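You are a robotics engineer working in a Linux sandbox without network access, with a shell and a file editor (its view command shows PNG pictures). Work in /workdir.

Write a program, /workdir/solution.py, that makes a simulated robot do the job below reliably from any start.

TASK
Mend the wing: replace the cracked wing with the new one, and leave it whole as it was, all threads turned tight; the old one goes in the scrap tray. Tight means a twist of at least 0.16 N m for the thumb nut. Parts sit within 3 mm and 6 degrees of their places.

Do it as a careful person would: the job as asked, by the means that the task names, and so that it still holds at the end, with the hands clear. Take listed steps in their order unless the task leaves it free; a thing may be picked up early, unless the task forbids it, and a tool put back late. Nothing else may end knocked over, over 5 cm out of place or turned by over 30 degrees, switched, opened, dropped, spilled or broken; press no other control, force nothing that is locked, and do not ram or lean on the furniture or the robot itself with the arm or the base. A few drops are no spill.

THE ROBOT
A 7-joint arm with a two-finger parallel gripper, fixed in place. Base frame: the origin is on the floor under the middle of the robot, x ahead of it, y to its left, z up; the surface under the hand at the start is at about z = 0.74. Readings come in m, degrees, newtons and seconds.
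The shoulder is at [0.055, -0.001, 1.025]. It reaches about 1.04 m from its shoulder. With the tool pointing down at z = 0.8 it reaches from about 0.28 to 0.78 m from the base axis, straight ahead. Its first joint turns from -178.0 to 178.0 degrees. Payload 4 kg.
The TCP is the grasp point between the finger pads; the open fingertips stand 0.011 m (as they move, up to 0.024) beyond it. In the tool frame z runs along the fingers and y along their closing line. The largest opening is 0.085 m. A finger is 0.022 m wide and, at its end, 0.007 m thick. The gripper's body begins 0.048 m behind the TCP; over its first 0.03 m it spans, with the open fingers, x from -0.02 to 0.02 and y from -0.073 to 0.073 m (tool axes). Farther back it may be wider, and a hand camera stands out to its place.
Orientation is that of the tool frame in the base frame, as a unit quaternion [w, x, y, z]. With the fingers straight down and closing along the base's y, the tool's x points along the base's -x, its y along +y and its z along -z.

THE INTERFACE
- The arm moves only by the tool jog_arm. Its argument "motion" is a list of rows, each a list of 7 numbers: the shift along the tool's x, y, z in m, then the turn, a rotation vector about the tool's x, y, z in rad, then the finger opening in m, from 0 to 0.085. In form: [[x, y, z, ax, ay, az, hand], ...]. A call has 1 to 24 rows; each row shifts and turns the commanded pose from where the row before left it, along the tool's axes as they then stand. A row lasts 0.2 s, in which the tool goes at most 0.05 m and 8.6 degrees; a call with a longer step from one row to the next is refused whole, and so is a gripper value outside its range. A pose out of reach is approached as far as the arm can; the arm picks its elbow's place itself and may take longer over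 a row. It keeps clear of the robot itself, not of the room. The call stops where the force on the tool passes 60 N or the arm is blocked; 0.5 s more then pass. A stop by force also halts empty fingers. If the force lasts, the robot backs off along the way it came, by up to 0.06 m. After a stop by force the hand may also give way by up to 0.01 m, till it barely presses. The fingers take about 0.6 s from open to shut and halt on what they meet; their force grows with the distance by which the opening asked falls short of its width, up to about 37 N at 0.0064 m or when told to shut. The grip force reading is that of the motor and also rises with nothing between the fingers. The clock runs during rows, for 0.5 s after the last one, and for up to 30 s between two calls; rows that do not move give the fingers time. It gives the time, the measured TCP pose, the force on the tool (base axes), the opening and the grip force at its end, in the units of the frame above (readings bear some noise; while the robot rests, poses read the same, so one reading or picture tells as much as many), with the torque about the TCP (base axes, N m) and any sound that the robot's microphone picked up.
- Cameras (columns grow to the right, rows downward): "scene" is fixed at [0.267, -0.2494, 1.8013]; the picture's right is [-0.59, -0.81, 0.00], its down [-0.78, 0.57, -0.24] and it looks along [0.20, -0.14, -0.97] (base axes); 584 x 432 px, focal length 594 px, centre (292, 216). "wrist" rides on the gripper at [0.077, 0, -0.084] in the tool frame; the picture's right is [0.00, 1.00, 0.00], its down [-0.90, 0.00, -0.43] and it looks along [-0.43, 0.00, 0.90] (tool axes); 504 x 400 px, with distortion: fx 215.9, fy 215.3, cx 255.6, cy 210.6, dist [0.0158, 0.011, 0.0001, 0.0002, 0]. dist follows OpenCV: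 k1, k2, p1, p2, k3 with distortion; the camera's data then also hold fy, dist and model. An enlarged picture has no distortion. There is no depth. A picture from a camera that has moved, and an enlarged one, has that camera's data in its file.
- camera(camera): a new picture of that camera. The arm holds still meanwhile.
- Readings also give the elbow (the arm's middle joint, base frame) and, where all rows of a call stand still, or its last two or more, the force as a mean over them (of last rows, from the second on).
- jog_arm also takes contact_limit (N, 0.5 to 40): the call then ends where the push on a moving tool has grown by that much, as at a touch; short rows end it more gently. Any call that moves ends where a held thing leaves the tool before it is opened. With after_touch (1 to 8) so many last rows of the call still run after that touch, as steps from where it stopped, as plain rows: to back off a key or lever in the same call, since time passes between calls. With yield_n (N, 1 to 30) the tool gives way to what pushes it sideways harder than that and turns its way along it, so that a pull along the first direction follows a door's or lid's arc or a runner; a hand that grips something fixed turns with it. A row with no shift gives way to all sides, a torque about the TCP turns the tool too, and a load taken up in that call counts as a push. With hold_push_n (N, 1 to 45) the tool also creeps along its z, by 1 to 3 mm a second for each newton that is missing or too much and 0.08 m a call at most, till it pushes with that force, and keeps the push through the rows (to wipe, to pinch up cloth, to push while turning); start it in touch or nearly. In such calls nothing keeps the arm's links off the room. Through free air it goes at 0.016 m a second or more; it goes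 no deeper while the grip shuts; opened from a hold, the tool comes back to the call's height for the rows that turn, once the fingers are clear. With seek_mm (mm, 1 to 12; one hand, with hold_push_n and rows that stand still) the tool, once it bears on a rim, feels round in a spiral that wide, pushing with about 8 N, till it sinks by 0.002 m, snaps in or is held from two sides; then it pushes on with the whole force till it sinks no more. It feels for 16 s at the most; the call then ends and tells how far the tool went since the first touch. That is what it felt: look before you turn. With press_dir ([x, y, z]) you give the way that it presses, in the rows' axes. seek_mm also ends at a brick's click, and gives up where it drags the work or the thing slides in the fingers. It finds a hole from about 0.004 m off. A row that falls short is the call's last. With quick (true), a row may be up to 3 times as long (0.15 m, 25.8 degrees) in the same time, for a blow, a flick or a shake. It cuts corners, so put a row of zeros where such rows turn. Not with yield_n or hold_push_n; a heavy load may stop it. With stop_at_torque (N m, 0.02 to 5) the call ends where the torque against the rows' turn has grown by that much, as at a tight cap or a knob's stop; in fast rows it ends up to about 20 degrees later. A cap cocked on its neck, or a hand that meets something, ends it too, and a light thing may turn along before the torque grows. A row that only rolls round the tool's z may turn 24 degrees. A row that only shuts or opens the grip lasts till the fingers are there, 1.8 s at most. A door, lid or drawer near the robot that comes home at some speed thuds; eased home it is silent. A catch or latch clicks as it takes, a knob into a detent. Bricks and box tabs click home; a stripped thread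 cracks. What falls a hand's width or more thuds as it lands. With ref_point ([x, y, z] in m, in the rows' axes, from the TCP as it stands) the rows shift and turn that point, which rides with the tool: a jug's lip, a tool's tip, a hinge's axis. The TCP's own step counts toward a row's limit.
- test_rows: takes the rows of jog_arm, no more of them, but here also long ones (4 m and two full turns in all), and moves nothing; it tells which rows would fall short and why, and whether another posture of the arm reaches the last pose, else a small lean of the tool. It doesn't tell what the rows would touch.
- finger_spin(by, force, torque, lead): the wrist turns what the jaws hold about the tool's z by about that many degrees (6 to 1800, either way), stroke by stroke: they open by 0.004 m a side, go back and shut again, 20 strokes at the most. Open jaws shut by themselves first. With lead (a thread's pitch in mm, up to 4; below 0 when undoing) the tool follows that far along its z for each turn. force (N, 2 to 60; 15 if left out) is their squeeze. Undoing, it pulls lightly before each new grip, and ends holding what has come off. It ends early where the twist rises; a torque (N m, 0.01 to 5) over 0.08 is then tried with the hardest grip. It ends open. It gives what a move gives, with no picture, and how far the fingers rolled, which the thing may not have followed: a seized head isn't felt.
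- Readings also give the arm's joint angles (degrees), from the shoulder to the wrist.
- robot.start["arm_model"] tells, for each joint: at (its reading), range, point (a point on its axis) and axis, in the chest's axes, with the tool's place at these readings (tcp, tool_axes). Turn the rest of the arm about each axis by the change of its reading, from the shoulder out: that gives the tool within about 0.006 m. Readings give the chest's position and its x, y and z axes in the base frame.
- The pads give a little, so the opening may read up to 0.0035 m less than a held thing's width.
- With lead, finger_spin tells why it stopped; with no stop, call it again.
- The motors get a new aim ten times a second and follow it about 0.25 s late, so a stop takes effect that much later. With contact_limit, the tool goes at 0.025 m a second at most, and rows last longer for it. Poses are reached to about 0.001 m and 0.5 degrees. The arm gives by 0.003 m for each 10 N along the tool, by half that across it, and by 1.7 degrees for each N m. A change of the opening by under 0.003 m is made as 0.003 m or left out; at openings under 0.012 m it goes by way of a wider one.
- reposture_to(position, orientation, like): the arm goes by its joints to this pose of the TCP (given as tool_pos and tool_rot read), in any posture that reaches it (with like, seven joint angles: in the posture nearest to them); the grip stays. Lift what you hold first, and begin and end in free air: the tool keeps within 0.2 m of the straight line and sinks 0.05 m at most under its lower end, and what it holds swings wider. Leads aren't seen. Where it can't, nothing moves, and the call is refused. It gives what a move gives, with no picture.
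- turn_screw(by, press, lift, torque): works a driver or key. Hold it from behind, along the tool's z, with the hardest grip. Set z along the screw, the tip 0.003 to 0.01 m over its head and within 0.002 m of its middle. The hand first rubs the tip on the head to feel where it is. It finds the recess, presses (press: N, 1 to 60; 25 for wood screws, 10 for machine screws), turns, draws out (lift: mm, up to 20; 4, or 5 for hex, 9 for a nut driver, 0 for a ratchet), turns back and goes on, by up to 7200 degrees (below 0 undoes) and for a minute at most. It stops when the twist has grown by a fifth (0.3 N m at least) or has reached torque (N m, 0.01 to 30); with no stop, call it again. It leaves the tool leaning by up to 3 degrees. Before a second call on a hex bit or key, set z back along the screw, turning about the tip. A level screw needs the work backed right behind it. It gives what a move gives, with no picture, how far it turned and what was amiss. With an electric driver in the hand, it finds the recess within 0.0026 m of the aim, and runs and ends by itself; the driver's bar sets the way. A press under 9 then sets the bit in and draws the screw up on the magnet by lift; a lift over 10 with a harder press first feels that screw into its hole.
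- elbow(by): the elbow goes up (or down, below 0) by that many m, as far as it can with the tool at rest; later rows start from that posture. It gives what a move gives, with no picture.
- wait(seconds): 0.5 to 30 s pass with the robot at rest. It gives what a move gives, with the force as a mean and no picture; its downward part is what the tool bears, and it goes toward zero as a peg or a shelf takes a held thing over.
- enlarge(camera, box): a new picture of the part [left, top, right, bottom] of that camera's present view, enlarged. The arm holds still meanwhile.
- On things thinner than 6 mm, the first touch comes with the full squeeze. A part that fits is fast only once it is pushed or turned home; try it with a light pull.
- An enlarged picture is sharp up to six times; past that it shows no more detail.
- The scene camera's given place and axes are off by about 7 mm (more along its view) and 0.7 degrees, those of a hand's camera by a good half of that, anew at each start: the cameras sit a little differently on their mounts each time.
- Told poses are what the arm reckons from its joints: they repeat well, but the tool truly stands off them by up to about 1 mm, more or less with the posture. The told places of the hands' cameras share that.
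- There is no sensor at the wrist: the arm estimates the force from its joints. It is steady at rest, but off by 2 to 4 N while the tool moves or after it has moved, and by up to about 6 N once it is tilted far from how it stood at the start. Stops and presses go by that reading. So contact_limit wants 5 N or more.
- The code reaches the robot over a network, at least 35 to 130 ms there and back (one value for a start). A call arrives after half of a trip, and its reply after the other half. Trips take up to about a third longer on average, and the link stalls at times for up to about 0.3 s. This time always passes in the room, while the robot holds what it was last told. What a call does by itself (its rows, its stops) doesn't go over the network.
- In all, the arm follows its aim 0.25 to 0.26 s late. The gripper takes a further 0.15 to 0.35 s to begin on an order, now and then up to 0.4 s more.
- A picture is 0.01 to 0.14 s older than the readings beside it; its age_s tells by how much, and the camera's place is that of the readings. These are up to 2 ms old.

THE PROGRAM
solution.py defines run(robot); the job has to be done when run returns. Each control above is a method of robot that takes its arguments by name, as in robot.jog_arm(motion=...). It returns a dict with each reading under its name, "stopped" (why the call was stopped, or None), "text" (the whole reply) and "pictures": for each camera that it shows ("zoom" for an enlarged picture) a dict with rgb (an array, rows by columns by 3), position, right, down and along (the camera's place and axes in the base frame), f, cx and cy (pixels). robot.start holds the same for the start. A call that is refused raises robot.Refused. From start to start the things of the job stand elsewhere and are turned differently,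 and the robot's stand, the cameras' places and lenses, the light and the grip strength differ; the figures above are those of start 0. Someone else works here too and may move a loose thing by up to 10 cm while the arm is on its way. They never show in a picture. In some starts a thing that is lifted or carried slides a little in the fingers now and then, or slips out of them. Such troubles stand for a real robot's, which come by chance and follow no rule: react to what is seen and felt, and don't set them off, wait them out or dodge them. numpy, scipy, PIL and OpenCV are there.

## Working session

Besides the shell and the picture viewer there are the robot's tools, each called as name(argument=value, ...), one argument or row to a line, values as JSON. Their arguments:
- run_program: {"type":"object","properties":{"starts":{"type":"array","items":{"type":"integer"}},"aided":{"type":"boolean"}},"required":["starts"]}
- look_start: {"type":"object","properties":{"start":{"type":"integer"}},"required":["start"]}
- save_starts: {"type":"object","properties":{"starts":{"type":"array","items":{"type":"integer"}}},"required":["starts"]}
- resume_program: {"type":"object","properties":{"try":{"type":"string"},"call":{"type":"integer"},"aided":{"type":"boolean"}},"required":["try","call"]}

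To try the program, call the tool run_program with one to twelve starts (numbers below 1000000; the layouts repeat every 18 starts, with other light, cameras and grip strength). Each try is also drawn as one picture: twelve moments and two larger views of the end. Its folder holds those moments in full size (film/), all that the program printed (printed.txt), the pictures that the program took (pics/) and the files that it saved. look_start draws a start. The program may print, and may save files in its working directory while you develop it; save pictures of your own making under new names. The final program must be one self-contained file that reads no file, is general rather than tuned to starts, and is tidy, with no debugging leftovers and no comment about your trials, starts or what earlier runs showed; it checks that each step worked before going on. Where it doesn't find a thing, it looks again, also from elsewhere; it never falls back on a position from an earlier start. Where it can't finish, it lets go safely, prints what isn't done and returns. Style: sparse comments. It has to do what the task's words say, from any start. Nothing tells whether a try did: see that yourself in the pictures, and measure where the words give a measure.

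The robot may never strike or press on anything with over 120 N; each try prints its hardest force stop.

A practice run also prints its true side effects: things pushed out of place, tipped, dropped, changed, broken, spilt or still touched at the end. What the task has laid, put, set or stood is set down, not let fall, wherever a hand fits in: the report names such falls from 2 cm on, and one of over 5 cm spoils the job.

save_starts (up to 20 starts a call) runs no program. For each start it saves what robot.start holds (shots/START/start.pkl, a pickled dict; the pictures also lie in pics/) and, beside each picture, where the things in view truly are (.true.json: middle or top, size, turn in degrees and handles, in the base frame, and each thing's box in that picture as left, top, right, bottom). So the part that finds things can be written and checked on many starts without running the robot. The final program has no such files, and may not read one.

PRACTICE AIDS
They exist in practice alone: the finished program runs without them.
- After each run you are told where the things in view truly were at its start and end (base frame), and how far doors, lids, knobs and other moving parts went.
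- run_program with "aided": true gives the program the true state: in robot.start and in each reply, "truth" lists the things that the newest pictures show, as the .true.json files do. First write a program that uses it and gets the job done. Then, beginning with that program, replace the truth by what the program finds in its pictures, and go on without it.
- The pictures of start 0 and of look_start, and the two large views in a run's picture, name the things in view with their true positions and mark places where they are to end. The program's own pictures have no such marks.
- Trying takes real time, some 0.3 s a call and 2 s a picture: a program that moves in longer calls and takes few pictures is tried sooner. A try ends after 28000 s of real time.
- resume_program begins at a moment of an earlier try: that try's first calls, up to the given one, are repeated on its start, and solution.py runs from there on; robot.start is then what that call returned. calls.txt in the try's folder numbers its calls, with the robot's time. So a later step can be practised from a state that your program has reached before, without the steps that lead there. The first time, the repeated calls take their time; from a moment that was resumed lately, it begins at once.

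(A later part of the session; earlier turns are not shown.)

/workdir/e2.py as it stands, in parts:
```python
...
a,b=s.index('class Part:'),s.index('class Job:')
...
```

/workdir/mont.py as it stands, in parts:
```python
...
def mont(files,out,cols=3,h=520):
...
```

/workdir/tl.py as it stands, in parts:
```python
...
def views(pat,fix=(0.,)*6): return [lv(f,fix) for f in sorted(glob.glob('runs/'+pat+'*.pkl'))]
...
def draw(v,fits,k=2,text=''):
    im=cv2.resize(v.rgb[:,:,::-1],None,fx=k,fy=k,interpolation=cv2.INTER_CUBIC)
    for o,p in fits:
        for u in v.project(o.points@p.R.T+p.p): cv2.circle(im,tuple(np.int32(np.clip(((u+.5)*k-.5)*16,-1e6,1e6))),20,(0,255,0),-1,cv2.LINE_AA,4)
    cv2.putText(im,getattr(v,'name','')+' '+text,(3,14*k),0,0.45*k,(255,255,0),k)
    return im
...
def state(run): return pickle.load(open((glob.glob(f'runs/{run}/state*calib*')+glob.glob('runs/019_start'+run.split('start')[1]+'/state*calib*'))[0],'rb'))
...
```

```bash
cd /workdir && cat src/a_arm.py src/b_see.py
```

```text
import contextlib
import copy

import cv2
import numpy as np
from scipy import ndimage as ndi
from scipy.optimize import least_squares
from scipy.spatial import ConvexHull
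from scipy.spatial.transform import Rotation as Rot

UP = np.array([0.0, 0.0, 1.0])
TIPS = 0.0238           # fingertips beyond the TCP at small openings
FINGER = 0.022
# Points of the fingers, their links, the body and the camera, in the tool frame
HAND = np.array([(x, y, z) for xs, half, z in (((-0.011, 0.011), 0.025, 0.01), ((-0.02, 0.02), 0.05, -0.025),
                                              ((-0.02, 0.02), 0.065, -0.05), ((-0.04, 0.04), 0.045, -0.08),
                                              ((0.065, 0.095), 0.047, -0.072))
                 for x in xs for y in np.linspace(-half, half, 7)])


class Trouble(Exception):
    pass


def wrap(deg):
    return (deg + 180.0) % 360.0 - 180.0


def heading(deg):
    return np.array([np.cos(np.radians(deg)), np.sin(np.radians(deg)), 0.0])


def bearing(v):
    return np.degrees(np.arctan2(v[1], v[0]))


def flat(v):
    return float(np.hypot(v[0], v[1]))


def at_height(p, z):
    return np.array([p[0], p[1], z])


def turn(rotvec):
    return Rot.from_rotvec(rotvec).as_matrix()


def rotvec(R):
    return Rot.from_matrix(R).as_rotvec()


def about_x(deg):
    return turn([np.radians(deg), 0, 0])


def about_y(deg):
    return turn([0, np.radians(deg), 0])


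def about_z(deg):
    return turn(np.radians(deg) * UP)


def pointing_down(yaw):
    return about_z(yaw) @ np.diag([1.0, -1.0, -1.0])


def yaw_and_lean(R):
    axis = np.cross(-UP, R[:, 2])
    size = np.linalg.norm(axis)
    lean = axis / max(size, 1e-9) * np.arctan2(size, -R[2, 2])
    return bearing((turn(-lean) @ R)[:, 0]), lean


class Arm:
    """Absolute moves on top of the relative rows; p and R are the commanded pose."""

    def __init__(self, robot):
        self.robot = robot
        self.reading = start = robot.start
        model = start["arm_model"]
        joints = np.array(model["point"])
        self.shoulder = start["chest position"] + at_height(joints[0], joints[1][2]) @ np.array(start["chest axes"])
        self.reach = np.linalg.norm(joints[3] - joints[1]) + np.linalg.norm(joints[5] - joints[3]) - 0.007
        self.hand_length = np.linalg.norm(model["tcp"] - joints[5])
        self.hand = min(0.085, start["width"])
        self.p, self.R = self.pos, self.rot

    @property
    def pos(self):
        return np.array(self.reading["tool_pos"])

    @property
    def rot(self):
        return Rot.from_quat(np.roll(self.reading["tool_rot"], -1)).as_matrix()

    @property
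    def width(self):
        return self.reading["width"]

    @property
    def push(self):
        return np.linalg.norm(self.reading["contact_force"])

    def wrist_angle(self, p, yaw):
        return wrap(yaw - bearing(p - self.shoulder))

    def easier(self, p, yaw):
        """yaw or its opposite, whichever winds the wrist less at p."""
        return min((yaw, yaw + 180), key=lambda either: abs(self.wrist_angle(p, either)))

    def reaching(self, p, R):
        """R, leant outward just as far as it takes to reach p."""
        axis = np.cross(heading(bearing(p - self.shoulder)), UP)
        for lean in np.radians(np.arange(0, 40, 0.1)):
            leant = turn(lean * axis) @ R
            if np.linalg.norm(p - self.hand_length * leant[:, 2] - self.shoulder) < self.reach:
                return leant
        raise Trouble("a place is out of reach")

    def jog(self, rows, **options):
        """False if the rows were stopped or fell short."""
        rows = [[float(x) for x in row] for row in rows]
        for i in range(0, len(rows), 24):
            self.reading = self.robot.jog_arm(motion=rows[i:i + 24], **options)
            for row in rows[i:i + 24]:
                self.p, self.R = self.p + self.R @ row[:3], self.R @ turn(row[3:6])
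            self.hand = row[6]
            if self.reading["stopped"] or "out of reach" in self.reading["text"]:
                self.p, self.R = self.pos, self.rot
                return False
        return True

    def rows(self, p, R, hand, step):
        """Rows of a straight move that keeps the last joint off its end stop."""
        (yaw0, lean0), (yaw1, lean1) = yaw_and_lean(self.R), yaw_and_lean(R)
        swing = (self.wrist_angle(p, yaw1) - self.wrist_angle(self.p, yaw0)
                 + wrap(bearing(p - self.shoulder) - bearing(self.p - self.shoulder)))
        angle = abs(swing) + np.degrees(np.linalg.norm(lean1 - lean0))
        count = int(max(np.linalg.norm(p - self.p) / step, angle / 8.3)) + 1
        rows, here = [], self.R
        for share in np.arange(1, count + 1) / count:
            then = turn(lean0 + share * (lean1 - lean0)) @ pointing_down(yaw0 + share * swing)
            rows.append([*((p - self.p) / count @ here), *rotvec(here.T @ then), hand])
            here = then
        return rows

    def move(self, p, R=None, hand=None, step=0.035, rest=0, **options):
        R = self.reaching(p, self.R if R is None else R)
        hand = self.hand if hand is None else hand
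        return self.jog(self.rows(p, R, hand, step) + [[0] * 6 + [hand]] * rest, **options)

    def rise(self, dz, **options):
        return self.move(self.p + dz * UP, **options)

    def settle(self, p, R, tolerance=0.0005, tries=6):
        """Small corrections are ignored by the arm, so each goes by way of a hop."""
        R = self.reaching(p, R)
        for _ in range(tries):
            if self.push > 10:
                return False
            off, twist = self.pos - self.p, rotvec(self.R.T @ self.rot)
            self.p = self.p + np.where(abs(off) > 0.001, off, 0.35 * off)
            self.R = self.R @ turn(np.where(abs(twist) > 0.008, twist, 0.5 * twist))
            error = p - self.pos
            if flat(error) < tolerance and abs(error[2]) < 0.0009 and np.linalg.norm(rotvec(R.T @ self.rot)) < 0.009:
                break
            self.jog(self.rows(p + 0.002 * UP, R, self.hand, 0.01)
                     + [[*(-0.002 * UP @ R), 0, 0, 0, self.hand], [0] * 6 + [self.hand]])
        return np.linalg.norm(p - self.pos) < 0.0025

    def lift_elbow(self):
        """The elbow sags sideways over many moves, which would run the shoulder into its stops."""
        if abs(self.reading["joint angles"][2]) > 30:
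            self.reading = self.robot.elbow(by=0.2)

    @property
    def twisted(self):
        return abs(self.reading["joint angles"][2]) > 60

    def untwist(self):
        """Back to the posture with the elbow straight up; needs free air all round."""
        like = [bearing(self.pos - self.shoulder), 20, 0, 85, 0, 75, self.wrist_angle(self.pos, yaw_and_lean(self.rot)[0])]
        with contextlib.suppress(self.robot.Refused):
            self.reading = self.robot.reposture_to(position=self.reading["tool_pos"], orientation=self.reading["tool_rot"],
                                                   like=[float(angle) for angle in like])
        self.p, self.R = self.pos, self.rot

    def unwind(self):
        self.jog(self.rolls(-self.reading["joint angles"][6] / 2, 0, self.hand))

    def fingers(self, opening):
        self.jog([[0] * 6 + [opening]] * 2)

    def rolls(self, deg, dz, hand):
        """Rows that turn the tool by deg about the vertical while it rises by dz."""
        count = int(abs(deg) / 23.9) + 1
        return [[0, 0, -dz / count, 0, 0, -np.radians(deg) / count, hand]] * count


class Pose:
    def __init__(self, p, R):
        self.p, self.R = np.asarray(p, float), R

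    def at(self, *local):
        return self.p + self.R @ local

    def local(self, points):
        return (points - self.p) @ self.R

    def then(self, inner):
        return Pose(self.at(*inner.p), self.R @ inner.R)

    def inverse(self):
        return Pose(-self.p @ self.R, self.R.T)

    def raised(self, dz):
        return Pose(self.p + dz * UP, self.R)

    def turned(self, deg):
        return Pose(self.p, self.R @ about_z(deg))

    @property
    def yaw(self):
        return bearing(self.R[:, 0])

    @property
    def roll(self):
        return np.degrees(np.arctan2(self.R[2, 1], self.R[2, 2]))

    @property
    def tilt(self):
        return np.degrees(np.arccos(np.clip(self.R[2, 2], -1, 1)))


class View:
    """A picture and its camera; fix is the correction of the camera's place and axes."""

    def __init__(self, picture, place=None, fix=(0.0,) * 6):
        self.rgb = picture["rgb"]
        self.focal = np.array([picture["f"], picture.get("fy", picture["f"])])
        self.middle = np.array([picture["cx"], picture["cy"]]) - 0.5
        self.dist = picture.get("dist", (0.0, 0.0))
        self.told_axes = Rot.from_matrix(np.column_stack([picture[k] for k in ("right", "down", "along")])).as_matrix()
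        self.told_place = np.array(picture["position"] if place is None else place)
        self.fix = fix
        self.heeded = np.ones(self.rgb.shape[:2], np.uint8)
        self.fields = {}

    @property
    def pose(self):
        return Pose(self.told_place, self.told_axes).then(Pose(self.fix[:3], turn(self.fix[3:])))

    def bulge(self, xy):
        r2 = np.minimum((xy ** 2).sum(-1, keepdims=True), 4.0)
        return 1 + self.dist[0] * r2 + self.dist[1] * r2 ** 2

    def project(self, points):
        q = self.pose.local(points)
        xy = q[..., :2] / np.maximum(q[..., 2:], 0.005)
        return xy * self.bulge(xy) * self.focal + self.middle

    def on_plane(self, pixels, z):
        xy = (np.asarray(pixels) - self.middle) / self.focal
        xy = xy / self.bulge(xy / self.bulge(xy / self.bulge(xy)))
        camera = self.pose
        ray = np.concatenate([xy, np.ones_like(xy[..., :1])], -1) @ camera.R.T
        return camera.p + ray * (z - camera.p[2]) / np.minimum(ray[..., 2:], -0.02)

    def in_line(self, point, z):
        """The point at height z on the line of sight through this one."""
        return self.on_plane(self.project(point), z)

    def scale(self, point):
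        """Pixels per metre at that point."""
        return self.focal[0] / max(self.pose.local(point)[2], 0.02)

    def ignore(self, corners):
        pixels = np.clip(self.project(corners), -9999, 9999).round().astype(np.int32)
        cv2.fillConvexPoly(self.heeded, cv2.convexHull(pixels), 0)

    def sample(self, image, pixels):
        pixels = np.clip(pixels, -9, 9999).astype(np.float32)
        return cv2.remap(image, pixels[..., 0], pixels[..., 1], cv2.INTER_LINEAR)

    def share(self, tint, points):
        return self.sample(colour(self.rgb, tint).astype(np.float32), self.project(points)).mean()

    def edges(self, blur):
        """Edge directions as doubled-angle vectors, near unit length on any clear edge."""
        if not self.fields:
            image = cv2.GaussianBlur(np.sqrt(self.rgb.astype(np.float32) + 4), (0, 0), 1.0)
            gy, gx = np.gradient(image, axis=(0, 1))
            xx, yy, xy = (gx * gx).sum(2), (gy * gy).sum(2), (gx * gy).sum(2)
            size = np.sqrt(xx + yy) + 1e-6
            self.fields[0] = np.dstack([yy - xx, -2 * xy]) * (self.heeded / size / (size + 0.25))[..., None]
        blur = max(0.5, round(2 * blur) / 2)
        if blur not in self.fields:
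            self.fields[blur] = cv2.GaussianBlur(self.fields[0], (0, 0), blur)
        return self.fields[blur]


class Outline:
    """Points along a part's edges, from lines given in mm. Convex solids, given by their corners, may hide some."""

    def __init__(self, *groups, solids=(), rough=0.0):
        self.rough = rough
        self.solids = [ConvexHull(np.vstack(corners) / 1000).equations for corners in solids]
        points, tangents = [], []
        for spacing, lines in groups:
            for line in lines:
                for a, b in zip(np.array(line[:-1], float), np.array(line[1:], float)):
                    length = np.linalg.norm(b - a)
                    count = max(1, round(length / spacing))
                    points += [a + (b - a) * (i + 0.5) / count for i in range(count)]
                    tangents += [(b - a) / length] * count
        self.points, self.tangents = np.array(points) / 1000, np.array(tangents) / 1000

    def mirrored(self):
        other = copy.copy(self)
        other.points, other.tangents = self.points * (-1, 1, 1), self.tangents * (-1, 1, 1)
        return other

    def shown(self, view, pose):
        rays = pose.local(view.pose.p) - self.points
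        shown = np.ones(len(rays), bool)
        for faces in self.solids:
            rate = rays @ faces[:, :3].T + 1e-12
            crossing = -(self.points @ faces[:, :3].T + faces[:, 3] + 0.0003) / rate
            shown &= np.where(rate < 0, crossing, 0).max(1) >= np.where(rate > 0, crossing, 1).min(1)
        return shown

    def scores(self, views, ps, Rs, blur):
        """How well the outline lies on the pictures' edges at each pose; blur in metres."""
        total = 0.0
        for view in views:
            shown = self.shown(view, Pose(ps.mean(0), Rs[0]))
            points = self.points[shown] @ np.swapaxes(Rs, -1, -2) + ps[:, None]
            ahead = points + self.tangents[shown] @ np.swapaxes(Rs, -1, -2)
            pixels = view.project(points)
            du, dv = np.moveaxis(view.project(ahead) - pixels, -1, 0)
            edge = view.sample(view.edges(max(blur, self.rough) * view.scale(ps.mean(0))), pixels)
            total = total + ((edge[..., 0] * (du * du - dv * dv) + edge[..., 1] * 2 * du * dv)
                             / (du * du + dv * dv + 1e-9)).mean(1)
        return total / len(views)

    def merit(self, views, pose):
        """What the edges in sight score over a chance match; lengthwise and crosswise ones must both agree."""
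        scores, along = [], abs(self.tangents[:, 0]) > 0.0007
        for chosen in (along, ~along):
            some = copy.copy(self)
            some.points, some.tangents = self.points[chosen], self.tangents[chosen]
            scores.append(some.scores(views, pose.p[None], pose.R[None], 0)[0])
        return (0.8 * min(scores) + 0.2 * max(scores) - 0.28) * np.mean([self.shown(view, pose) for view in views])

    def refine(self, views, pose, free="xyc", coarse=0.002, fine=0.00005):
        """Climbs to the best pose. free: shifts along (x, y, z) and turns about (a, b, c) the part's axes."""
        grid = np.zeros((3 ** len(free), 6))
        grid[:, ["xyzabc".index(k) for k in free]] = np.indices((3,) * len(free)).reshape(len(free), -1).T - 1
        grid[:, 3:] /= np.sqrt(np.maximum((self.points ** 2).sum(1, keepdims=True) - self.points ** 2, 1e-4).max(0))
        grid = grid[np.argsort(abs(grid).sum(1))]
        step = coarse
        while step >= fine:
            turns = turn(step * grid[:, 3:])
            for _ in range(12):
                ps, Rs = pose.p + step * grid[:, :3] @ pose.R.T, pose.R @ turns
                best = self.scores(views, ps, Rs, step).argmax()
                pose = Pose(ps[best], Rs[best])
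                if best == 0:
                    break
            step /= 2
        return pose, self.scores(views, pose.p[None], pose.R[None], 0)[0]

    def search(self, views, guesses, radius, step, free="xyc", keep=4):
        """The best pose, and its score, within a level radius of any of the guesses."""
        span = np.arange(-int(radius / step), int(radius / step) + 1) * step
        shifts = np.array([(x, y, 0.0) for x in span for y in span])
        peaks = []
        for guess in guesses:
            scores = self.scores(views, guess.p + shifts, guess.R[None], 0.6 * step).reshape(len(span), -1)
            peaks += [(scores.flat[i], Pose(guess.p + shifts[i], guess.R))
                      for i in np.flatnonzero(scores == ndi.maximum_filter(scores, 3))]
        peaks.sort(key=lambda peak: -peak[0])
        return max((self.refine(views, pose, free, step / 2) for _, pose in peaks[:keep]), key=lambda fit: fit[1])


def ring(x, radius, z, count=16):
    return [(x + radius * np.cos(a), radius * np.sin(a), z) for a in np.linspace(0, 2 * np.pi, count + 1)]


def both_ends(x, profile):
    return [[(side * x, y, z) for y, z in profile] for side in (1, -1)]


def lengthwise(x, profile):
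    return [[(-x, y, z), (x, y, z)] for y, z in profile]


def rectangle(x, y, z, corner):
    return both_ends(x, [(corner - y, z), (y - corner, z)]) + lengthwise(x - corner, [(y, z), (-y, z)])


def bores(radius, top):
    return [ring(32, radius, top, 24), ring(-32, radius, top, 24)]


def bores_from_one_end(radius, top):
    return bores(radius, top) + [line[8:17] for line in bores(radius, 0)]


WING_FOLDS = [(-40, 2), (19.7, 2), (38.1, 14.8), (38.1, 28.7), (40.6, 28.7)]
WING_PLATES = both_ends(109.1, [(-42, 12), (8, 38), (44, 38)]) + both_ends(73.4, [(-36, 6), (4, 24), (38, 28)])
WING = Outline((7, lengthwise(108, WING_FOLDS)), (5, WING_PLATES + bores(3.9, 2)))
WING_AT_HAND = Outline((8, [[(-20, y, z), (85, y, z)] for y, z in WING_FOLDS[:2]]),
                       (8, [[(12, y, z), (85, y, z)] for y, z in WING_FOLDS[3:]]), (5, bores_from_one_end(3.9, 2)))
MOUNTED_WING = Outline((7, lengthwise(108, WING_FOLDS)), (5, WING_PLATES + bores(11.5, 20)))
CLAMP = Outline((3, rectangle(46, 11, 4, 4) + rectangle(11, 7, 15, 2) + bores(3.6, 4)))
KNOB = Outline((2, rectangle(11, 7, 15, 2)))
CLAMP_AT_HAND = Outline((2, [[(18, y, 4), (42, y, 4)] for y in (11, -11)] + both_ends(46, [(-7, 4), (7, 4)])),
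                        (3, bores_from_one_end(3.6, 4)))
NUT = Outline((9, [ring(0, 3.2, 14, 32), ring(0, 11.4, 14, 97)]), rough=0.0003)
COLLAR = Outline((9, [ring(0, 7.5, 0, 32)]), rough=0.0003)
WHOLE_NUT = Outline((9, [ring(0, 3.2, 14), ring(0, 11.5, 14, 37), ring(0, 11.5, 4, 37), ring(0, 7.5, 0, 32), ring(0, 3.8, 0)]),
                    (1, both_ends(11.7, [(0, 4), (0, 14)]) + both_ends(7.5, [(0, 0), (0, 4)])), rough=0.0003,
                    solids=[ring(0, 11.5, 4) + ring(0, 11.5, 14), ring(0, 7.5, 0) + ring(0, 7.5, 5)])
WHOLE_CLAMP = Outline((10, rectangle(46, 11, 0, 4) + rectangle(46, 11, 4, 4)), (3, rectangle(11, 7, 15, 2)),
                      (1.5, both_ends(46, [(9, 0), (-9, 0)]) + both_ends(46, [(9, 4), (-9, 4)])
                       + both_ends(11, [(6, 4), (6, 14)]) + both_ends(11, [(-6, 4), (-6, 14)])),
                      solids=[rectangle(46, 11, 0, 4) + rectangle(46, 11, 4, 4), rectangle(11, 7, 3, 2) + rectangle(11, 7, 15, 2)])
WING_END = [(-42, 0), (-42, 12), (8, 38), (44, 38), (44, 14), (20, 0), (-42, 0)]
WING_SKIN = [[(-40, 0), (-40, 2)], [(20.3, 0), (19.7, 2)], [(40.6, 14), (38.1, 14.8)], [(40.6, 28.7), (38.1, 28.7)]]
WHOLE_WING = Outline((14, lengthwise(108, np.vstack(WING_SKIN))), (6, both_ends(109.1, WING_END) + WING_PLATES[2:]),
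                     solids=[both_ends(110, a + b) for a, b in zip(WING_SKIN, WING_SKIN[1:])])
TRAY = Outline((12, rectangle(137.5, 75, 36, 10) + rectangle(134.5, 72, 36, 10)))
TRAY_PAST_WING = Outline((12, rectangle(137.5, 75, 36, 10)[:3] + rectangle(134.5, 72, 36, 10)[:3]))


def colour(rgb, name):
    hue, saturation, value = cv2.split(cv2.cvtColor(cv2.blur(rgb, (2, 2)).astype(np.float32) / 255, cv2.COLOR_RGB2HSV))
    if name == "beige":
        warmth = cv2.blur(saturation * np.cos(np.radians(hue - 45)), (5, 5))
        return (abs(warmth - np.median(warmth[value > 0.3]) - 0.2) < 0.12) & (value > 0.25) & (saturation < 0.35)
    if name == "black":
        return (value < 0.55 * np.percentile(value, 75)) & (saturation * value < 0.1)
    low, high = {"red": (-20, 8), "orange": (8, 31), "yellow": (33, 68)}[name]
    return (wrap(hue) > low) & (wrap(hue) < high) & (saturation > 0.35) & (value > 0.2)


def patches(view, tint, z, area):
    """Middles of the patches of that colour and about that area, as if at height z; likeliest first."""
    mask = cv2.morphologyEx(colour(view.rgb, tint) * view.heeded, cv2.MORPH_OPEN, np.ones((3, 3)))
    found = []
    for contour in cv2.findContours(mask, cv2.RETR_EXTERNAL, cv2.CHAIN_APPROX_SIMPLE)[0]:
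        shape = view.on_plane(contour[:, 0], z)[:, :2].astype(np.float32)
        ratio = cv2.contourArea(shape) / area
        if 0.2 < ratio < 4:
            found.append((abs(np.log(ratio)), at_height(cv2.minAreaRect(shape)[0], z)))
    return [middle for _, middle in sorted(found, key=lambda patch: patch[0])]


class Eye:
    """The wrist camera. All its views share one correction, which calibration fills in."""

    def __init__(self, robot, arm):
        self.robot, self.arm, self.fix = robot, arm, np.zeros(6)
        self.in_tool = View(robot.start["pictures"]["wrist"], fix=self.fix)
        self.in_tool.told_place = (self.in_tool.told_place - arm.pos) @ arm.rot
        self.in_tool.told_axes = arm.rot.T @ self.in_tool.told_axes

    def view(self, picture):
        view = View(picture, fix=self.fix)
        view.told_place = self.arm.pos + view.told_axes @ (self.in_tool.told_place @ self.in_tool.told_axes)
        return view

    def whole(self):
        return self.view(self.robot.camera(camera="wrist")["pictures"]["wrist"])

    def zoom(self, points, margin):
        points = Pose(self.arm.pos, self.arm.rot).local(np.atleast_2d(points))
        size = np.array(self.in_tool.rgb.shape[1::-1])
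        around = np.vstack([points + margin * axis for axis in np.vstack([np.eye(3), -np.eye(3)])])
        pixels = np.clip(self.in_tool.project(around), 0, size)
        half = size / 2 * np.clip((np.ptp(pixels, axis=0) / size).max(), 1 / 6, 0.99)
        middle = np.clip((pixels.min(0) + pixels.max(0)) / 2, half, size - half)
        box = [int(round(x)) for x in (*(middle - half), *(middle + half))]
        return self.view(self.robot.enlarge(camera="wrist", box=box)["pictures"]["zoom"])
```

```bash
cd /workdir && cat t11.py; echo ------; cat rs.py; echo ------; cat v/b.py; echo ------; cat ch.py; echo -----; cat src/z_chaos.py; echo ----; cat v/m2.py; echo ---; cat v/m3.py; echo ---; cat v/m4.py; ls runs | tail -30; ls runs/065_start146
```

```text
exec(open('tl.py').read())
import shutil; shutil.copy('runs/064_start146/state_0023_calibrate.pk','runs/065_start146/')
fix=np.array(state('064_start146')['fix']); ims=[]; N=np.array([0.466,-0.385,0.753])
for v in views('065_start146/p*_w',fix):
    u=v.project(N).round().astype(int); m=colour(v.rgb,'yellow')
    print(v.name,u,m[u[1]-10:u[1]+10,u[0]-10:u[0]+10].sum(),[round(flat(p-N),3) for p in patches(v,'yellow',0.747,0.024**2) if flat(p-N)<.05])
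    if 15<u[0]<489 and 15<u[1]<385: ims.append(cv2.resize(np.vstack([v.rgb[u[1]-15:u[1]+15,u[0]-15:u[0]+15,::-1],np.dstack([m[u[1]-15:u[1]+15,u[0]-15:u[0]+15]*np.uint8(255)]*3)]),None,fx=5,fy=5,interpolation=0))
cv2.imwrite('v/a.png',np.hstack(ims))
------
import sys,os
exec(open('tl.py').read())
# rs.py RUN stateglob body.py
r='runs/'+sys.argv[1]; f=sorted(glob.glob(r+'/state'+sys.argv[2]))[-1]; st=pickle.load(open(f,'rb')); st['off']=off_of(r).tolist(); st['hand']=float(st['hand']); print(f)
open('v/extra.py','w').write('\nst=%r\n'%st+'''
def run(robot):
    S=Spy(robot); _trace(S); job=Job(S)
    job.eye.fix[:]=st['fix']; job.table=st['table']; job.work_yaw=st['work_yaw']; job.arm.hand=st['hand']
    job.eye.in_tool.told_place=job.eye.in_tool.told_axes@np.array(st['off'])
    P=[None if p is None else Pose(p[0],np.array(p[1])) for p in st['poses']]
    job.mount=P[0]
    for q,p in zip(job.nuts+[job.clamp,job.old_wing,job.new_wing,job.tray],P[1:]): q.pose=p
    body(job,job.arm,S)
'''+open(sys.argv[3]).read())
os.system('./mk.sh dbg v/extra.py')
------
def body(job,arm,S):
    arm.hand=0.02
    job.nuts[0].pose=Pose([0.422,-0.293,0.740],np.eye(3)); job.nuts[1].pose=Pose(job.mount.at(0,-0.1,0.1),np.eye(3))
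    job.put_aside(job.nuts[1],True); job.survey()
------
import sys,os
exec(open('tl.py').read())
# ch.py lo hi [more.py]: builds the drop test
ST={}
for r in sorted(glob.glob('runs/019_*')):
    row=[]; L=[l for l in open(r+'/log.txt') if ' Mz ' in l]
    for i,f in enumerate(sorted(glob.glob(r+'/state*'))[:10]):
        st=pickle.load(open(f,'rb')); st['stage']=i; st['off']=off_of(r).tolist(); st['hand']=float(st['hand'])
        l=[l for l in L if l.split('[')[0].split()[-1]==str(st['clock'])][0]
        ST[st['clock'],tuple(eval(l[l.index('['):l.index(']')+1]))]=st; row.append('%d:%d'%(i,int(f.split('_')[2])))
    if len(sys.argv)==1: print(r[5:],*row)
if len(sys.argv)>1:
    open('v/extra.py','w').write('\nSTATES=%r\nRANGE=(%s,%s)\n'%(ST,sys.argv[1],sys.argv[2])+open('src/z_chaos.py').read()+''.join(open(f).read() for f in sys.argv[3:]))
    os.system('./mk.sh dbg v/extra.py')
-----

import os,random
def run(robot):
    S=Spy(robot); _trace(S); job=Job(S)
    rnd=random.Random(os.urandom(8))
    key=min(STATES,key=lambda k:abs(k[0]-robot.start['clock'])+100*np.linalg.norm(np.array(k[1])-S.start['tool_pos']))
    st=STATES[key]; stage=st['stage']
    job.eye.fix[:]=st['fix']; job.table=st['table']; job.work_yaw=st['work_yaw']; job.arm.hand=st['hand']
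    job.eye.in_tool.told_place=job.eye.in_tool.told_axes@np.array(st['off'])
    P=[None if p is None else Pose(p[0],np.array(p[1])) for p in st['poses']]
    job.mount=P[0]
    for q,p in zip(job.nuts+[job.clamp,job.old_wing,job.new_wing,job.tray],P[1:]): q.pose=p
    left=[rnd.uniform(*RANGE)]; S.d0=left[0]; S.left=left; jog=S.jog_arm
    names={'first nut':'thumb nut','second nut':'thumb nut','clamp':'wing clamp'}
    def where(part): return [(job.mount.local(np.array(t['centre'])).round(3).tolist(),round(wrap(t['yaw']-job.mount.yaw)),t['tilt']) for t in S.get(names.get(part.name,part.name))]
    def chaos(motion,**k):
        if job.held and left[0]>0:
            for i,row in enumerate(motion):
                left[0]-=np.linalg.norm(row[:3])
                if left[0]<=0:
                    if i: jog(motion=motion[:i])
                    w=max(0.012,job.held.width+0.004)
                    jog(motion=[r[:6]+[w] for r in motion[i:i+2]])
                    r=dict(jog(motion=[[0]*6+[row[6]]])); r['stopped']='test drop'
                    print('DROP',job.held.name,'after %.3f'%S.d0,'at',job.mount.local(np.array(r['tool_pos'])).round(3).tolist(),'->',where(job.held)); return r
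        return jog(motion=motion,**k)
    S.jog_arm=chaos
    try: STAGE(job,stage); print('OK stage',stage)
    except (Trouble,robot.Refused) as e: print('FAILED stage',stage,e); job.let_go()
    job.survey(); print([where(p) for p in ([job.nuts[0]] if stage in(1,3,8,9) else [job.clamp] if stage in (4,7) else [job.old_wing,job.new_wing])])
def STAGE(job,stage):
    if stage in(1,3):
        job.put_aside(job.nuts[stage//2])
    if stage==4: job.take_off_clamp()
    if stage==5: job.scrap_old_wing()
    if stage==6: job.fit_wing()
    if stage==7: job.fit_clamp()
    if stage in(8,9): job.fit_nut(job.nuts[stage-8],STUDS[stage-8])
----

def STAGE(job,stage):
    S=job.robot; rnd=random.Random(os.urandom(8)); part={6:job.new_wing,7:job.clamp,8:job.nuts[0]}[stage]
    name={6:'new wing',7:'wing clamp',8:'thumb nut'}[stage]
    seat={6:job.seat_of(WING_SEAT),7:job.seat_of(CLAMP_SEAT),8:job.seat_of(NUT_LOOSE,0.032)}[stage]
    for i in range(5):
        def step():
            job.set_right(part); job.pick(part,seat)
        job.persist(part,step)
        t=job.nearest_turn(Pose(at_height(seat.at(rnd.uniform(-.03,.01),rnd.uniform(-.02,0.003),0),job.table+0.1),seat.R),job.work_yaw)
        job.travel(*job.tool_for(t)); job.held=None; part.pose=job.tool.then(job.grasp); job.arm.fingers(max(0.012,part.width+0.004)); S.wait(seconds=2)
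        print('DROP',job.mount.local(part.pose.p).round(3).tolist(),[(job.mount.local(np.array(t['centre'])).round(3).tolist(),t['tilt']) for t in S.get(name) if stage<8 or flat(t['centre']-job.nuts[1].pose.p)>.01])
        job.locate(part); job.put_aside(part) if stage>6 else None
---

STATES={k:v for k,v in STATES.items() if v['stage']==8 and abs(v['poses'][0][0][0]-0.3)<0.01}
_S0=STAGE
def STAGE(job,stage):
    part={6:job.new_wing,7:job.clamp,8:job.nuts[0]}[stage]; part.pose=job.seat_of(0.1,0.02); job.arm.hand=0.0275
    _S0(job,stage)
---

def STAGE(job,stage):
    S=job.robot; rnd=random.Random(os.urandom(8)); part={7:job.clamp,8:job.nuts[0]}[stage]
    name={7:'wing clamp',8:'thumb nut'}[stage]; job.unsecured=[job.new_wing,job.clamp][:stage-6]
    def tr(name): return [(job.mount.local(np.array(t['centre'])).round(3).tolist(),round(wrap(t['yaw']-job.mount.yaw)),t['tilt']) for t in S.get(name) if flat(t['centre']-job.nuts[1].pose.p)>.01]
    for i in range(5):
        def step():
            job.set_right(part); job.pick(part,job.mount)
        job.persist(part,step)
        x=-rnd.uniform(.095,.11); side=stage==8 and i%2==0
        t=job.nearest_turn(Pose(job.mount.at(x if side else rnd.choice((-1,1))*rnd.uniform(.06,.1),rnd.uniform(-.085,-.06),0.045),job.mount.R),job.work_yaw)
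        if side: t=part.resting(at_height(t.p,job.table+0.003),pointing_down(job.mount.yaw+(90,50,70)[i//2])@about_y(56)@job.grasp.R)
        job.travel(*job.tool_for(t.raised(0.1))); job.go(*job.tool_for(t)); job.release(); S.wait(seconds=2)
        print('DROP',job.mount.local(part.pose.p).round(3).tolist(),tr(name),tr('new wing'))
        job.put_aside(part,True); job.survey(); print('   wing',tr('new wing'))
057_start125
057_start126
057_start127
057_start128
057_start129
057_start130
057_start131
057_start132
057_start133
057_start134
057_start135
058_start135
059_start135
060_start136
060_start137
060_start138
060_start139
060_start140
060_start141
060_start142
060_start143
060_start144
060_start145
060_start146
060_start147
061_start146
062_start22
063_start22
064_start146
065_start146
calls.txt
film
film.png
log.txt
p001_locate_w.pkl
p002_locate_z.pkl
p003_locate_z.pkl
p004_survey_w.pkl
p005_locate_w.pkl
p006_locate_z.pkl
p007_locate_z.pkl
p008_survey_w.pkl
p009_survey_w.pkl
p010_survey_w.pkl
pics
printed.txt
solution.py
state_0019_put_aside.pk
state_0023_calibrate.pk
```

```bash
cd /workdir && cat src/x_dbg.py src/y_wrap.py tl.py pp.py lg.py ed.py mk.sh
```

```text
import pickle, time
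class Spy:
    def __init__(s, robot):
        s.r=robot; s.start=dict(robot.start); s.Refused=robot.Refused; s.n=0; s.calls=0; s.truth={}; s.tag=''; s.last=robot.start
        s.log=open('log.txt','w')
        if 'arm_model' not in s.start:
            s.start['arm_model']={'point': [[0.06, 0.0, -0.1284], [0.0548, -0.0012, 0.0], [0.0633, -0.0679, 0.1995], [0.0843, -0.1318, 0.3989], [0.1328, -0.3307, 0.3594], [0.1545, -0.4324, 0.3394], [0.1548, -0.4328, 0.1719]],'tcp': [0.1548, -0.4331, 0.0299]}
        s.note(robot.start)
        if 'wrist' not in s.start.get('pictures',{}) or 'tool_pos' not in s.start:
            s.last=robot.wait(seconds=0.5); s.start.update({k:v for k,v in s.last.items() if k!='pictures'}); s.start['pictures']=robot.camera(camera='wrist')['pictures']
    def note(s,r):
        s.things=r.get('truth',[])
    def get(s,name): return [t for t in s.things if t['name']==name and 'centre' in t]
    def tr(s):
        return ' '.join('%s%s y%s t%s'%(t['name'][:5],t['centre'],t['yaw'],t['tilt']) for t in s.things if t['name'] in('thumb nut','wing clamp','new wing','cracked wing') or 'spacer' in t['name'])
    def jog_arm(s,**k): return s.moved(s.r.jog_arm(**k))
    def elbow(s,**k): print('   ELBOW',k,file=s.log); return s.moved(s.r.elbow(**k))
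    def wait(s,**k): return s.moved(s.r.wait(**k))
    def reposture_to(s,**k): print('   REPOSTURE',k,file=s.log); return s.moved(s.r.reposture_to(**k))
    def moved(s,r):
        s.last=r; s.note(r); s.calls+=1
        R=Rot.from_quat(np.roll(r['tool_rot'],-1)).as_matrix(); y,l=yaw_and_lean(R)
        ex={a:v for a,v in r.items() if not a.startswith('stopped') and a not in ('clock','tool_pos','tool_rot','contact_force','mean force','moment','width','grasp_force','stops so far','stopped','text','truth','pictures','elbow','joint angles','chest position','chest axes',"joints allow a turn about the tool's z of")}
        print(s.tag,r['clock'],r['tool_pos'],'y%.1f l%.1f'%(y,np.degrees(np.linalg.norm(l))),'F',r['contact_force'],'Mz',r['moment'][2],'w',r['width'],r['grasp_force'],'J'+','.join('%.0f'%j for j in r['joint angles']),(r['stopped'] or '')[:150],ex or '','|',s.tr(),file=s.log,flush=True)
        return r
    def keep(s,r,kind):
        s.note(r); s.n+=1; s.calls+=1
        P=dict(list(r['pictures'].values())[0]); P['reading']={k:v for k,v in s.last.items() if k not in('pictures','truth','text')}; P['truth']=s.things
        name='p%03d_%s_%s'%(s.n,s.tag,kind); pickle.dump(P,open(name+'.pkl','wb')); print('   PIC',name,file=s.log)
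        return r
    def camera(s,**k): return s.keep(s.r.camera(**k),k['camera'][0])
    def enlarge(s,**k): return s.keep(s.r.enlarge(**k),'z')
    def __getattr__(s,a): return getattr(s.r,a)

_run=run
def _fmt(x):
    if isinstance(x,Pose): return 'P(%s y%.1f t%.1f)'%(np.round(x.p,4).tolist(),x.yaw,x.tilt)
    if isinstance(x,Part): return x.name
    if isinstance(x,np.ndarray): return str(np.round(x,4).tolist()) if x.size<4 else '..'
    if isinstance(x,(float,np.floating)): return '%.4f'%x
    if isinstance(x,tuple): return '('+','.join(map(_fmt,x))+')'
    if isinstance(x,(list,View,type)) or callable(x): return '..'
    return str(x)
def _trace(S):
    def deco(n,f):
        def g(self,*a,**k):
            old=S.tag; S.tag=n; print('> ',n,_fmt(a),file=S.log,flush=True)
            try:
                r=f(self,*a,**k)
                ex=''
                if n in('measure_grasp','pick'): ex=_fmt(self.grasp)+' world '+_fmt(self.tool.then(self.grasp))
                if n in('locate','check_seated'): ex=_fmt(a[0].pose)
                if n in('calibrate','find_mount'): ex=_fmt(self.mount)+' fix '+str(self.eye.fix.round(5).tolist())
                print('< ',n,_fmt(r),ex,'|',S.tr(),file=S.log,flush=True); return r
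            except Exception as e:
                print('! ',n,repr(e),'|',S.tr(),file=S.log,flush=True); raise
            finally:
                S.tag=old
                if n in('calibrate','unscrew','put_aside','scrap_old_wing','fit','screw_down'):
                    pickle.dump(dict(clock=S.last['clock'],fix=self.eye.fix.tolist(),table=float(self.table),work_yaw=float(self.work_yaw),hand=self.arm.hand,
                      poses=[None if p is None else (p.p.tolist(),p.R.tolist()) for p in [self.mount]+[q.pose for q in self.nuts+[self.clamp,self.old_wing,self.new_wing,self.tray]]]),open('state_%04d_%s.pk'%(S.calls,n),'wb'))
        return g
    for n in 'find_mount spot_mount calibrate locate at_hand measure_grasp pick lower set_down over_studs free_spot park nut_height spin lifts_off unscrew twist screw_down put_aside scrap_old_wing check_seated fit let_go survey pinch nip seize restack shift set_right take'.split():
        if hasattr(Job,n): setattr(Job,n,deco(n,getattr(Job,n)))
    f0=Job.merit
    def merit(self,part,views,p):
        m=f0(self,part,views,p); print('   fit',_fmt(p),'r%.0f merit %.3f'%(p.roll,m),file=S.log,flush=True); return m
    Job.merit=merit
    f=Outline.search
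    def g(self,*a,**k):
        t=time.time(); r=f(self,*a,**k)
        if S.tag not in('calibrate','at_hand'): print('   search',len(self.points),_fmt(r),'%.1fs'%(time.time()-t),file=S.log)
        return r
    Outline.search=g
def run(robot):
    S=Spy(robot); _trace(S); _run(S)
import pickle,glob,time,sys
exec(open('/workdir/src/a_arm.py').read()); exec(open('/workdir/src/b_see.py').read())
from mont import mont
np.set_printoptions(suppress=True,precision=4,linewidth=170)
CAM_R=np.array([[0,-0.903,-0.43],[1,0,0],[0,-0.43,0.903]]); OFF=np.array([0.077,0,-0.0849])@CAM_R
import functools
@functools.cache
def off_of(d):
    if not glob.glob(d+'/state*calibrate*'): d='runs/019_start'+d.split('start')[1]
    import json
    J=json.load(open(d+'/pics/000_wrist.json')); J['rgb']=np.zeros((400,504,3)); n=int(d.split('start')[1])
    P=pickle.load(open(sorted(glob.glob(d+'/p*_[wz].pkl'))[0],'rb'))
    return OFF+(np.array(P['position'])-P['reading']['tool_pos']-View(P).told_axes@OFF)@View(J).told_axes
def lv(f,fix=(0.,)*6):
    P=pickle.load(open(f,'rb')); v=View(P,None,fix)
    if not f.endswith('_s.pkl') and P['position'][2]<1.35: v.told_place=np.array(P['reading']['tool_pos'])+v.told_axes@off_of(f.rsplit('/',1)[0])
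    else: v.fix=np.zeros(6)
    v.P=P; v.name=f[5:-4]; return v
def views(pat,fix=(0.,)*6): return [lv(f,fix) for f in sorted(glob.glob('runs/'+pat+'*.pkl'))]
def truth(v,name): return [t for t in v.P['truth'] if t['name']==name]
def draw(v,fits,k=2,text=''):
    im=cv2.resize(v.rgb[:,:,::-1],None,fx=k,fy=k,interpolation=cv2.INTER_CUBIC)
    for o,p in fits:
        for u in v.project(o.points@p.R.T+p.p): cv2.circle(im,tuple(np.int32(np.clip(((u+.5)*k-.5)*16,-1e6,1e6))),20,(0,255,0),-1,cv2.LINE_AA,4)
    cv2.putText(im,getattr(v,'name','')+' '+text,(3,14*k),0,0.45*k,(255,255,0),k)
    return im
def calib(run,verbose=False):
    fix=np.zeros(6); vs=views(run+'/*cal_z',fix)
    N=np.array([t['centre'] for t in truth(vs[2],'thumb nut')])-0.007*UP; N0=N.copy()
    for rad in (0.01,0.002):
        obs=[]
        for v in vs:
            for j in range(2):
                p,s=NUT.search([v],[Pose(N[j],np.eye(3))],rad,0.0008,'xy'); p,s=NUT.refine([v],p,'xy',0.0001,0.00002); obs.append((v,j,v.project(p.at(0,0,0.014)),s))
        def res(x):
            fix[:]=x[6:]; X=x[:6].reshape(2,3)+0.014*UP
            return np.concatenate([(v.project(X[j])-uv)/v.scale(X[j])*1e4 for v,j,uv,s in obs]+[x[6:9]/0.005,x[9:]/0.01])
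        s=least_squares(res,np.r_[N.ravel(),fix],x_scale=0.001,loss='soft_l1'); res(s.x); N=s.x[:6].reshape(2,3)
        if verbose: print(run,(N-N0).ravel()*1000,np.linalg.norm(N[0]-N[1])*1000,fix*1000,'rms mm',s.fun[:-6].std()/10,'\n  sc',np.round([o[3] for o in obs],2),'\n  res',s.fun[:-6].round(1),'\n  sd',np.sqrt(np.diag(np.linalg.inv(s.jac.T@s.jac)))*1000)
    return fix,N
def state(run): return pickle.load(open((glob.glob(f'runs/{run}/state*calib*')+glob.glob('runs/019_start'+run.split('start')[1]+'/state*calib*'))[0],'rb'))
import json
def pv(run,n,fix=(0.,)*6):
    f=glob.glob('runs/%s/pics/%03d_[wz]*.png'%(run,n))[0]; J=json.load(open(f[:-4]+'.json')); J['rgb']=cv2.imread(f)[:,:,::-1].copy()
    v=View(J,None,fix); v.name=run+' %d'%n; return v
import sys,glob,cv2
from mont import mont
# pp.py cols h RUN n n n
ims=[]
for n in sys.argv[4:]:
    for f in sorted(glob.glob('runs/%s/pics/%s_*.png'%(sys.argv[3],n.zfill(3)))):
        m=cv2.imread(f); cv2.putText(m,f.split('/')[-1][:-4],(3,14),0,0.5,(0,255,255),1); ims.append(m)
mont(ims,'v/a.png',int(sys.argv[1]),int(sys.argv[2]))
import sys,re
# lg.py run tagregex [from] [to] [things regex]
L=[l.rstrip() for l in open(f'runs/{sys.argv[1]}/log.txt') if re.match(sys.argv[2],l)]
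a=int(sys.argv[3]) if len(sys.argv)>3 else 0; b=int(sys.argv[4]) if len(sys.argv)>4 and sys.argv[4]!='e' else None
for l in L[a:b]:
    h,_,t=l.partition('|'); k=sys.argv[5] if len(sys.argv)>5 else 'NONE'
    print(re.sub(r'(?<!\d)0\.','.',(h+' '.join(m for m in re.findall(r'\w[\w ]{4}\[.*?\] y\S+ t\S+',t) if re.match(k,m)))).replace(', ',','))
def sub(f,pairs):
    s=open(f).read()
    for a,b in pairs:
        assert s.count(a)==1,(s.count(a),a)
        s=s.replace(a,b)
    open(f,'w').write(s)
def method(f,name,new):
    import re
    s=open(f).read()
    m=re.search(r'^    def %s\(.*?(?=^    def |^    # |^    @|^\n\n|^\ndef |\Z)'%name,s,re.S|re.M); assert m,name
    tail=m[0][len(m[0].rstrip('\n')):]
    open(f,'w').write(s[:m.start()]+(new.strip('\n')+tail if new else '')+s[m.end():])
#!/bin/sh
cd /workdir
if [ "$1" = dbg ]; then cat src/a_arm.py src/b_see.py src/c_job.py src/x_dbg.py src/y_wrap.py $2 > solution.py; else cat src/a_arm.py src/b_see.py src/c_job.py > solution.py; fi
python3 -m py_compile solution.py
```

```bash
cd /workdir && cmp solution.py good_060.py && echo clean; cp runs/064_start146/pics/000_wrist.json runs/065_start146/pics/ ; cat runs/065_start146/log.txt | grep -v ' Mz ' | cut -c1-220
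```

```text
clean
>  put_aside (second nut,True)
>  locate (second nut)
   PIC p001_locate_w
   PIC p002_locate_z
   PIC p003_locate_z
   search 129 (P([0.5309, -0.3154, 0.744] y-6.9 t0.0),0.1234) 0.4s
   fit P([0.5287, -0.3177, 0.741] y12.5 t122.1) r-134 merit -0.092
   search 129 (P([0.5133, -0.3182, 0.7562] y-4.7 t0.0),0.2217) 2.8s
   fit P([0.5133, -0.3182, 0.7562] y-4.7 t0.0) r0 merit -0.184
   search 166 (P([0.5176, -0.3051, 0.8247] y-135.3 t100.4),0.3712) 11.0s
   fit P([0.5176, -0.3051, 0.8247] y-135.3 t100.4) r100 merit -0.084
>  survey (0,-0.1300)
   PIC p004_survey_w
<  survey ..  | new w[0.514, -0.134, 0.759] y28.0 t0 wing [0.583, -0.371, 0.82] y-135.0 t0 thumb[0.466, -0.385, 0.753] y-15.0 t107 thumb[0.422, -0.293, 0.747] y157.0 t0 crack[0.584, -0.372, 0.829] y-135.0 t0
   PIC p005_locate_w
   PIC p006_locate_z
   PIC p007_locate_z
   search 129 (P([0.465, -0.3865, 0.7428] y-4.7 t0.0),0.3027) 0.2s
   fit P([0.466, -0.3873, 0.7401] y-1.3 t0.0) r0 merit 0.020
   search 129 (P([0.465, -0.3864, 0.7428] y-5.0 t0.0),0.3028) 2.0s
   fit P([0.4661, -0.3873, 0.7401] y-6.0 t0.0) r0 merit 0.022
   search 166 (P([0.4894, -0.396, 0.7538] y-44.4 t93.5),0.4251) 9.9s
   fit P([0.4894, -0.396, 0.7538] y-44.4 t93.5) r94 merit -0.004
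>  survey (-0.2200,-0.1500)
   PIC p008_survey_w
<  survey ..  | new w[0.514, -0.134, 0.759] y28.0 t0 wing [0.583, -0.371, 0.82] y-135.0 t0 thumb[0.466, -0.385, 0.753] y-15.0 t107 thumb[0.422, -0.293, 0.747] y157.0 t0 crack[0.584, -0.372, 0.829] y-135.0 t0
>  survey (0.2200,-0.1500)
   ELBOW {'by': 0.2}
   PIC p009_survey_w
<  survey ..  | new w[0.514, -0.134, 0.759] y28.0 t0 wing [0.583, -0.371, 0.82] y-135.0 t0 thumb[0.466, -0.385, 0.753] y-15.0 t107 thumb[0.422, -0.293, 0.747] y157.0 t0 crack[0.584, -0.372, 0.829] y-135.0 t0
>  survey (0,-0.2200)
   PIC p010_survey_w
<  survey ..  | new w[0.514, -0.134, 0.759] y28.0 t0 wing [0.583, -0.371, 0.82] y-135.0 t0 thumb[0.466, -0.385, 0.753] y-15.0 t107 thumb[0.422, -0.293, 0.747] y157.0 t0 crack[0.584, -0.372, 0.829] y-135.0 t0
!  locate Trouble('the second nut was not found') | new w[0.514, -0.134, 0.759] y28.0 t0 wing [0.583, -0.371, 0.82] y-135.0 t0 thumb[0.466, -0.385, 0.753] y-15.0 t107 thumb[0.422, -0.293, 0.747] y157.0 t0 crack[0.584, -0
!  put_aside Trouble('the second nut was not found') | new w[0.514, -0.134, 0.759] y28.0 t0 wing [0.583, -0.371, 0.82] y-135.0 t0 thumb[0.466, -0.385, 0.753] y-15.0 t107 thumb[0.422, -0.293, 0.747] y157.0 t0 crack[0.584,
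```

```bash
cd /workdir && cat > t12.py <<'E'
exec(open('tl.py').read())
fix=np.array(state('064_start146')['fix'])
vs=views('065_start146/p00[567]',fix)
mont([draw(v,[],1) for v in vs],'v/a.png',3,400)
E
python3 t12.py; python3 t11.py >/tmp/o; cat /tmp/o; python3 t12.py; ls t*.py; 
```

```text
065_start146/p001_locate_w [309 226] 233 [0.008]
065_start146/p004_survey_w [296 162] 80 [0.005]
065_start146/p005_locate_w [288 137] 307 [0.003]
065_start146/p008_survey_w [398 153] 97 [0.009]
065_start146/p009_survey_w [195 153] 74 [0.002]
065_start146/p010_survey_w [298 120] 79 [0.008]
t1.py
t10.py
t11.py
t12.py
t2.py
t3.py
t4.py
t5.py
t6.py
t7.py
t8.py
t9.py
tl.py
tw.py
```

View /workdir/v/a.png

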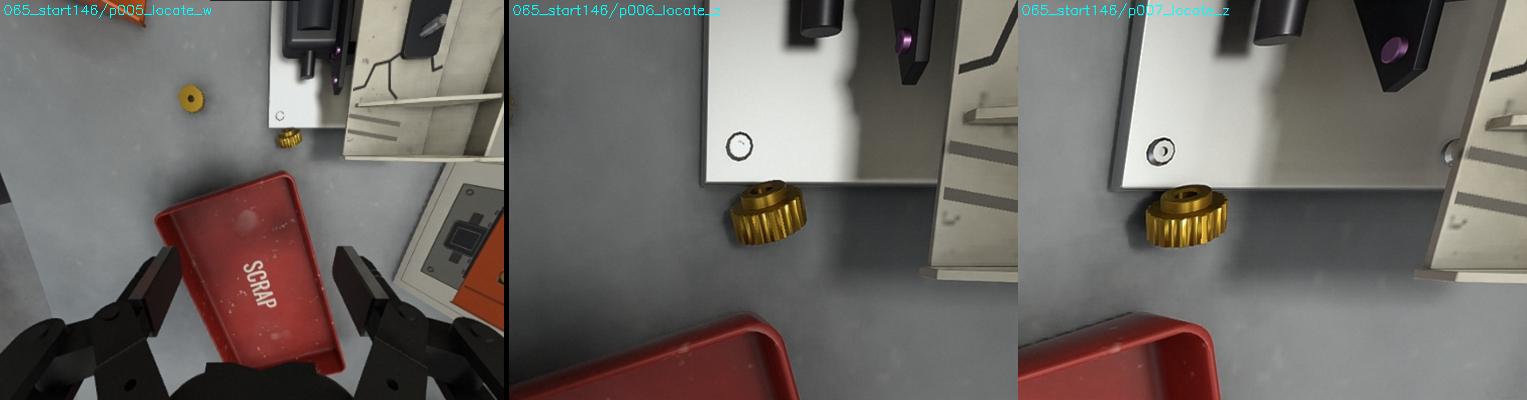

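```bash
cd /workdir && for f in t7.py t8.py t9.py t10.py; do echo "== $f"; cat $f; done; nproc; free -g | head -2
```

```text
== t7.py
exec(open('t5.py').read().split('def one')[0])
def one(a):
    run,f1,f2,cls,name=a; J,fix=mkjob(run); vs=[lv(f,fix) for f in(f1,f2)]; part=cls(name,'x')
    place=vs[0].on_plane(np.array([252,200]),J.table+part.size[2]/2)
    T=[t for t in truth(vs[0],name) if flat(np.array(t['centre'])-place)<0.06]
    if T: place=vs[0].in_line(np.array(T[0]['centre']),J.table+.008)+[.004,-.003,0]
    return '%s %s '%(f1[5:21],T[0]['tilt'] if T else 'absent')+' '.join('| t%.0f m%.2f%s'%(p.tilt,m,' e%.1f'%(1000*np.linalg.norm(p.at(0,0,part.size[2]/2)-T[0]['centre'])) if T else '') for p,m in J.fits(part,vs,place))
A=[]
for run,cls,name in eval(sys.argv[1]):
    F=sorted(glob.glob('runs/%s/*locate_z.pkl'%run)); A+=[(run,a,b,cls,name) for a,b in zip(F[::2],F[1::2])]
print('\n'.join(Pool(4).map(one,A)))
== t8.py
exec(open('t5.py').read().split('def one')[0])
J,fix=mkjob('019_start18'); n=Nut('n','yellow')
for vs,c in [(views('035_start18/p01[78]',fix),None),(views('027_start18/p00[34]',fix),None)]+[([pv('028_start108',k),pv('028_start108',k+2)],[.4616,-.387,.813]) for k in(502,513,522)]:
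    c=np.array(c or [t for t in truth(vs[0],'thumb nut') if t['tilt']>90][0]['centre'])
    print(' '.join('| t%.0f m%.2f c%.2f e%.1f'%(p.tilt,m,COLLAR.merit(vs,p),1000*np.linalg.norm(p.at(0,0,.007)-c)) for p,m in J.fits(n,vs,vs[0].in_line(c,.747)+[.003,.003,0])))
== t9.py
exec(open('tl.py').read())
fix=np.array(state('049_start22')['fix'])
KNOB=Outline((2,rectangle(11,7,15,2)))
ims=[]
for a,b,p,y in [(40,41,[0.2854,-0.3576,0.7403],116.5),(46,47,[0.4677,-0.4205,0.7403],-0.7),(50,51,[0.3309,-0.5423,0.8123],60.1),(71,72,[0.29,-0.4288,0.7513],66.1),(76,77,[0.2808,-0.4243,0.7522],63.8),(81,82,[0.2808,-0.4242,0.7519],63.4)]:
    vs=[views('049_start22/p%03d'%n,fix)[0] for n in (a,b)]
    P,s=CLAMP.refine(vs,Pose(p,about_z(y)),'xyzc')
    O,s2=WHOLE_CLAMP.refine(vs,P.then(Pose(0.004*UP,about_x(180))),'xyzc',0.001)
    print(a,P.p,s,CLAMP.merit(vs,P),'knob',KNOB.merit(vs,P),KNOB.scores(vs,P.p[None],P.R[None],0),'over',O.p,WHOLE_CLAMP.merit(vs,O),WHOLE_CLAMP.merit(vs,P))
    for v in vs:
        u=v.project(P.p).astype(int); im=draw(v,[],1); ims.append(cv2.resize(cv2.copyMakeBorder(im,150,150,150,150,0)[u[1]+40:u[1]+260,u[0]+40:u[0]+260],(300,300)))
cv2.imwrite('v/a.png',np.vstack([np.hstack(ims[i:i+4]) for i in (0,4,8)]))
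== t10.py
exec(open('tl.py').read())
import re
rng=np.random.default_rng(0)
for r in sorted(glob.glob('runs/051_*')):
    run=r[5:]; fix=np.array(state(run)['fix']); v=views(run+'/p*scrap_old_wing_w',fix)[-1]
    L=open(r+'/log.txt').read(); L=L[:L.index(v.name.split('/')[1])]; L=L[L.rindex('>  locate (scrap tray)'):]
    m=re.search(r'<  locate None P\((\[.*?\]) y(\S+)',L); T=Pose(eval(m[1]),about_z(float(m[2])))
    mount=Pose(*map(np.array,state(run)['poses'][0]))
    if abs(wrap(T.yaw-mount.yaw))>90: T=T.turned(180)
    out=[]; O=TRAY_PAST_WING
    for k in range(4):
        G=Pose(T.p+(k>0)*rng.uniform(.03,.1)*heading(rng.uniform(0,360)),T.R).turned((k>0)*rng.uniform(-20,20))
        P,un=O.refine([v],G,coarse=0.001)
        Q,s=O.search([v],[G.turned(y) for y in range(-40,41,4)],0.12,0.005)
        out+=['%.2f|%.2f %s'%(un,s,(T.local(Q.p)*1000).round()[:2])]
    print(run,*out,sep='   ')
2
               total        used        free      shared  buff/cache   available
Mem:               3           0           3           0           0           3
```

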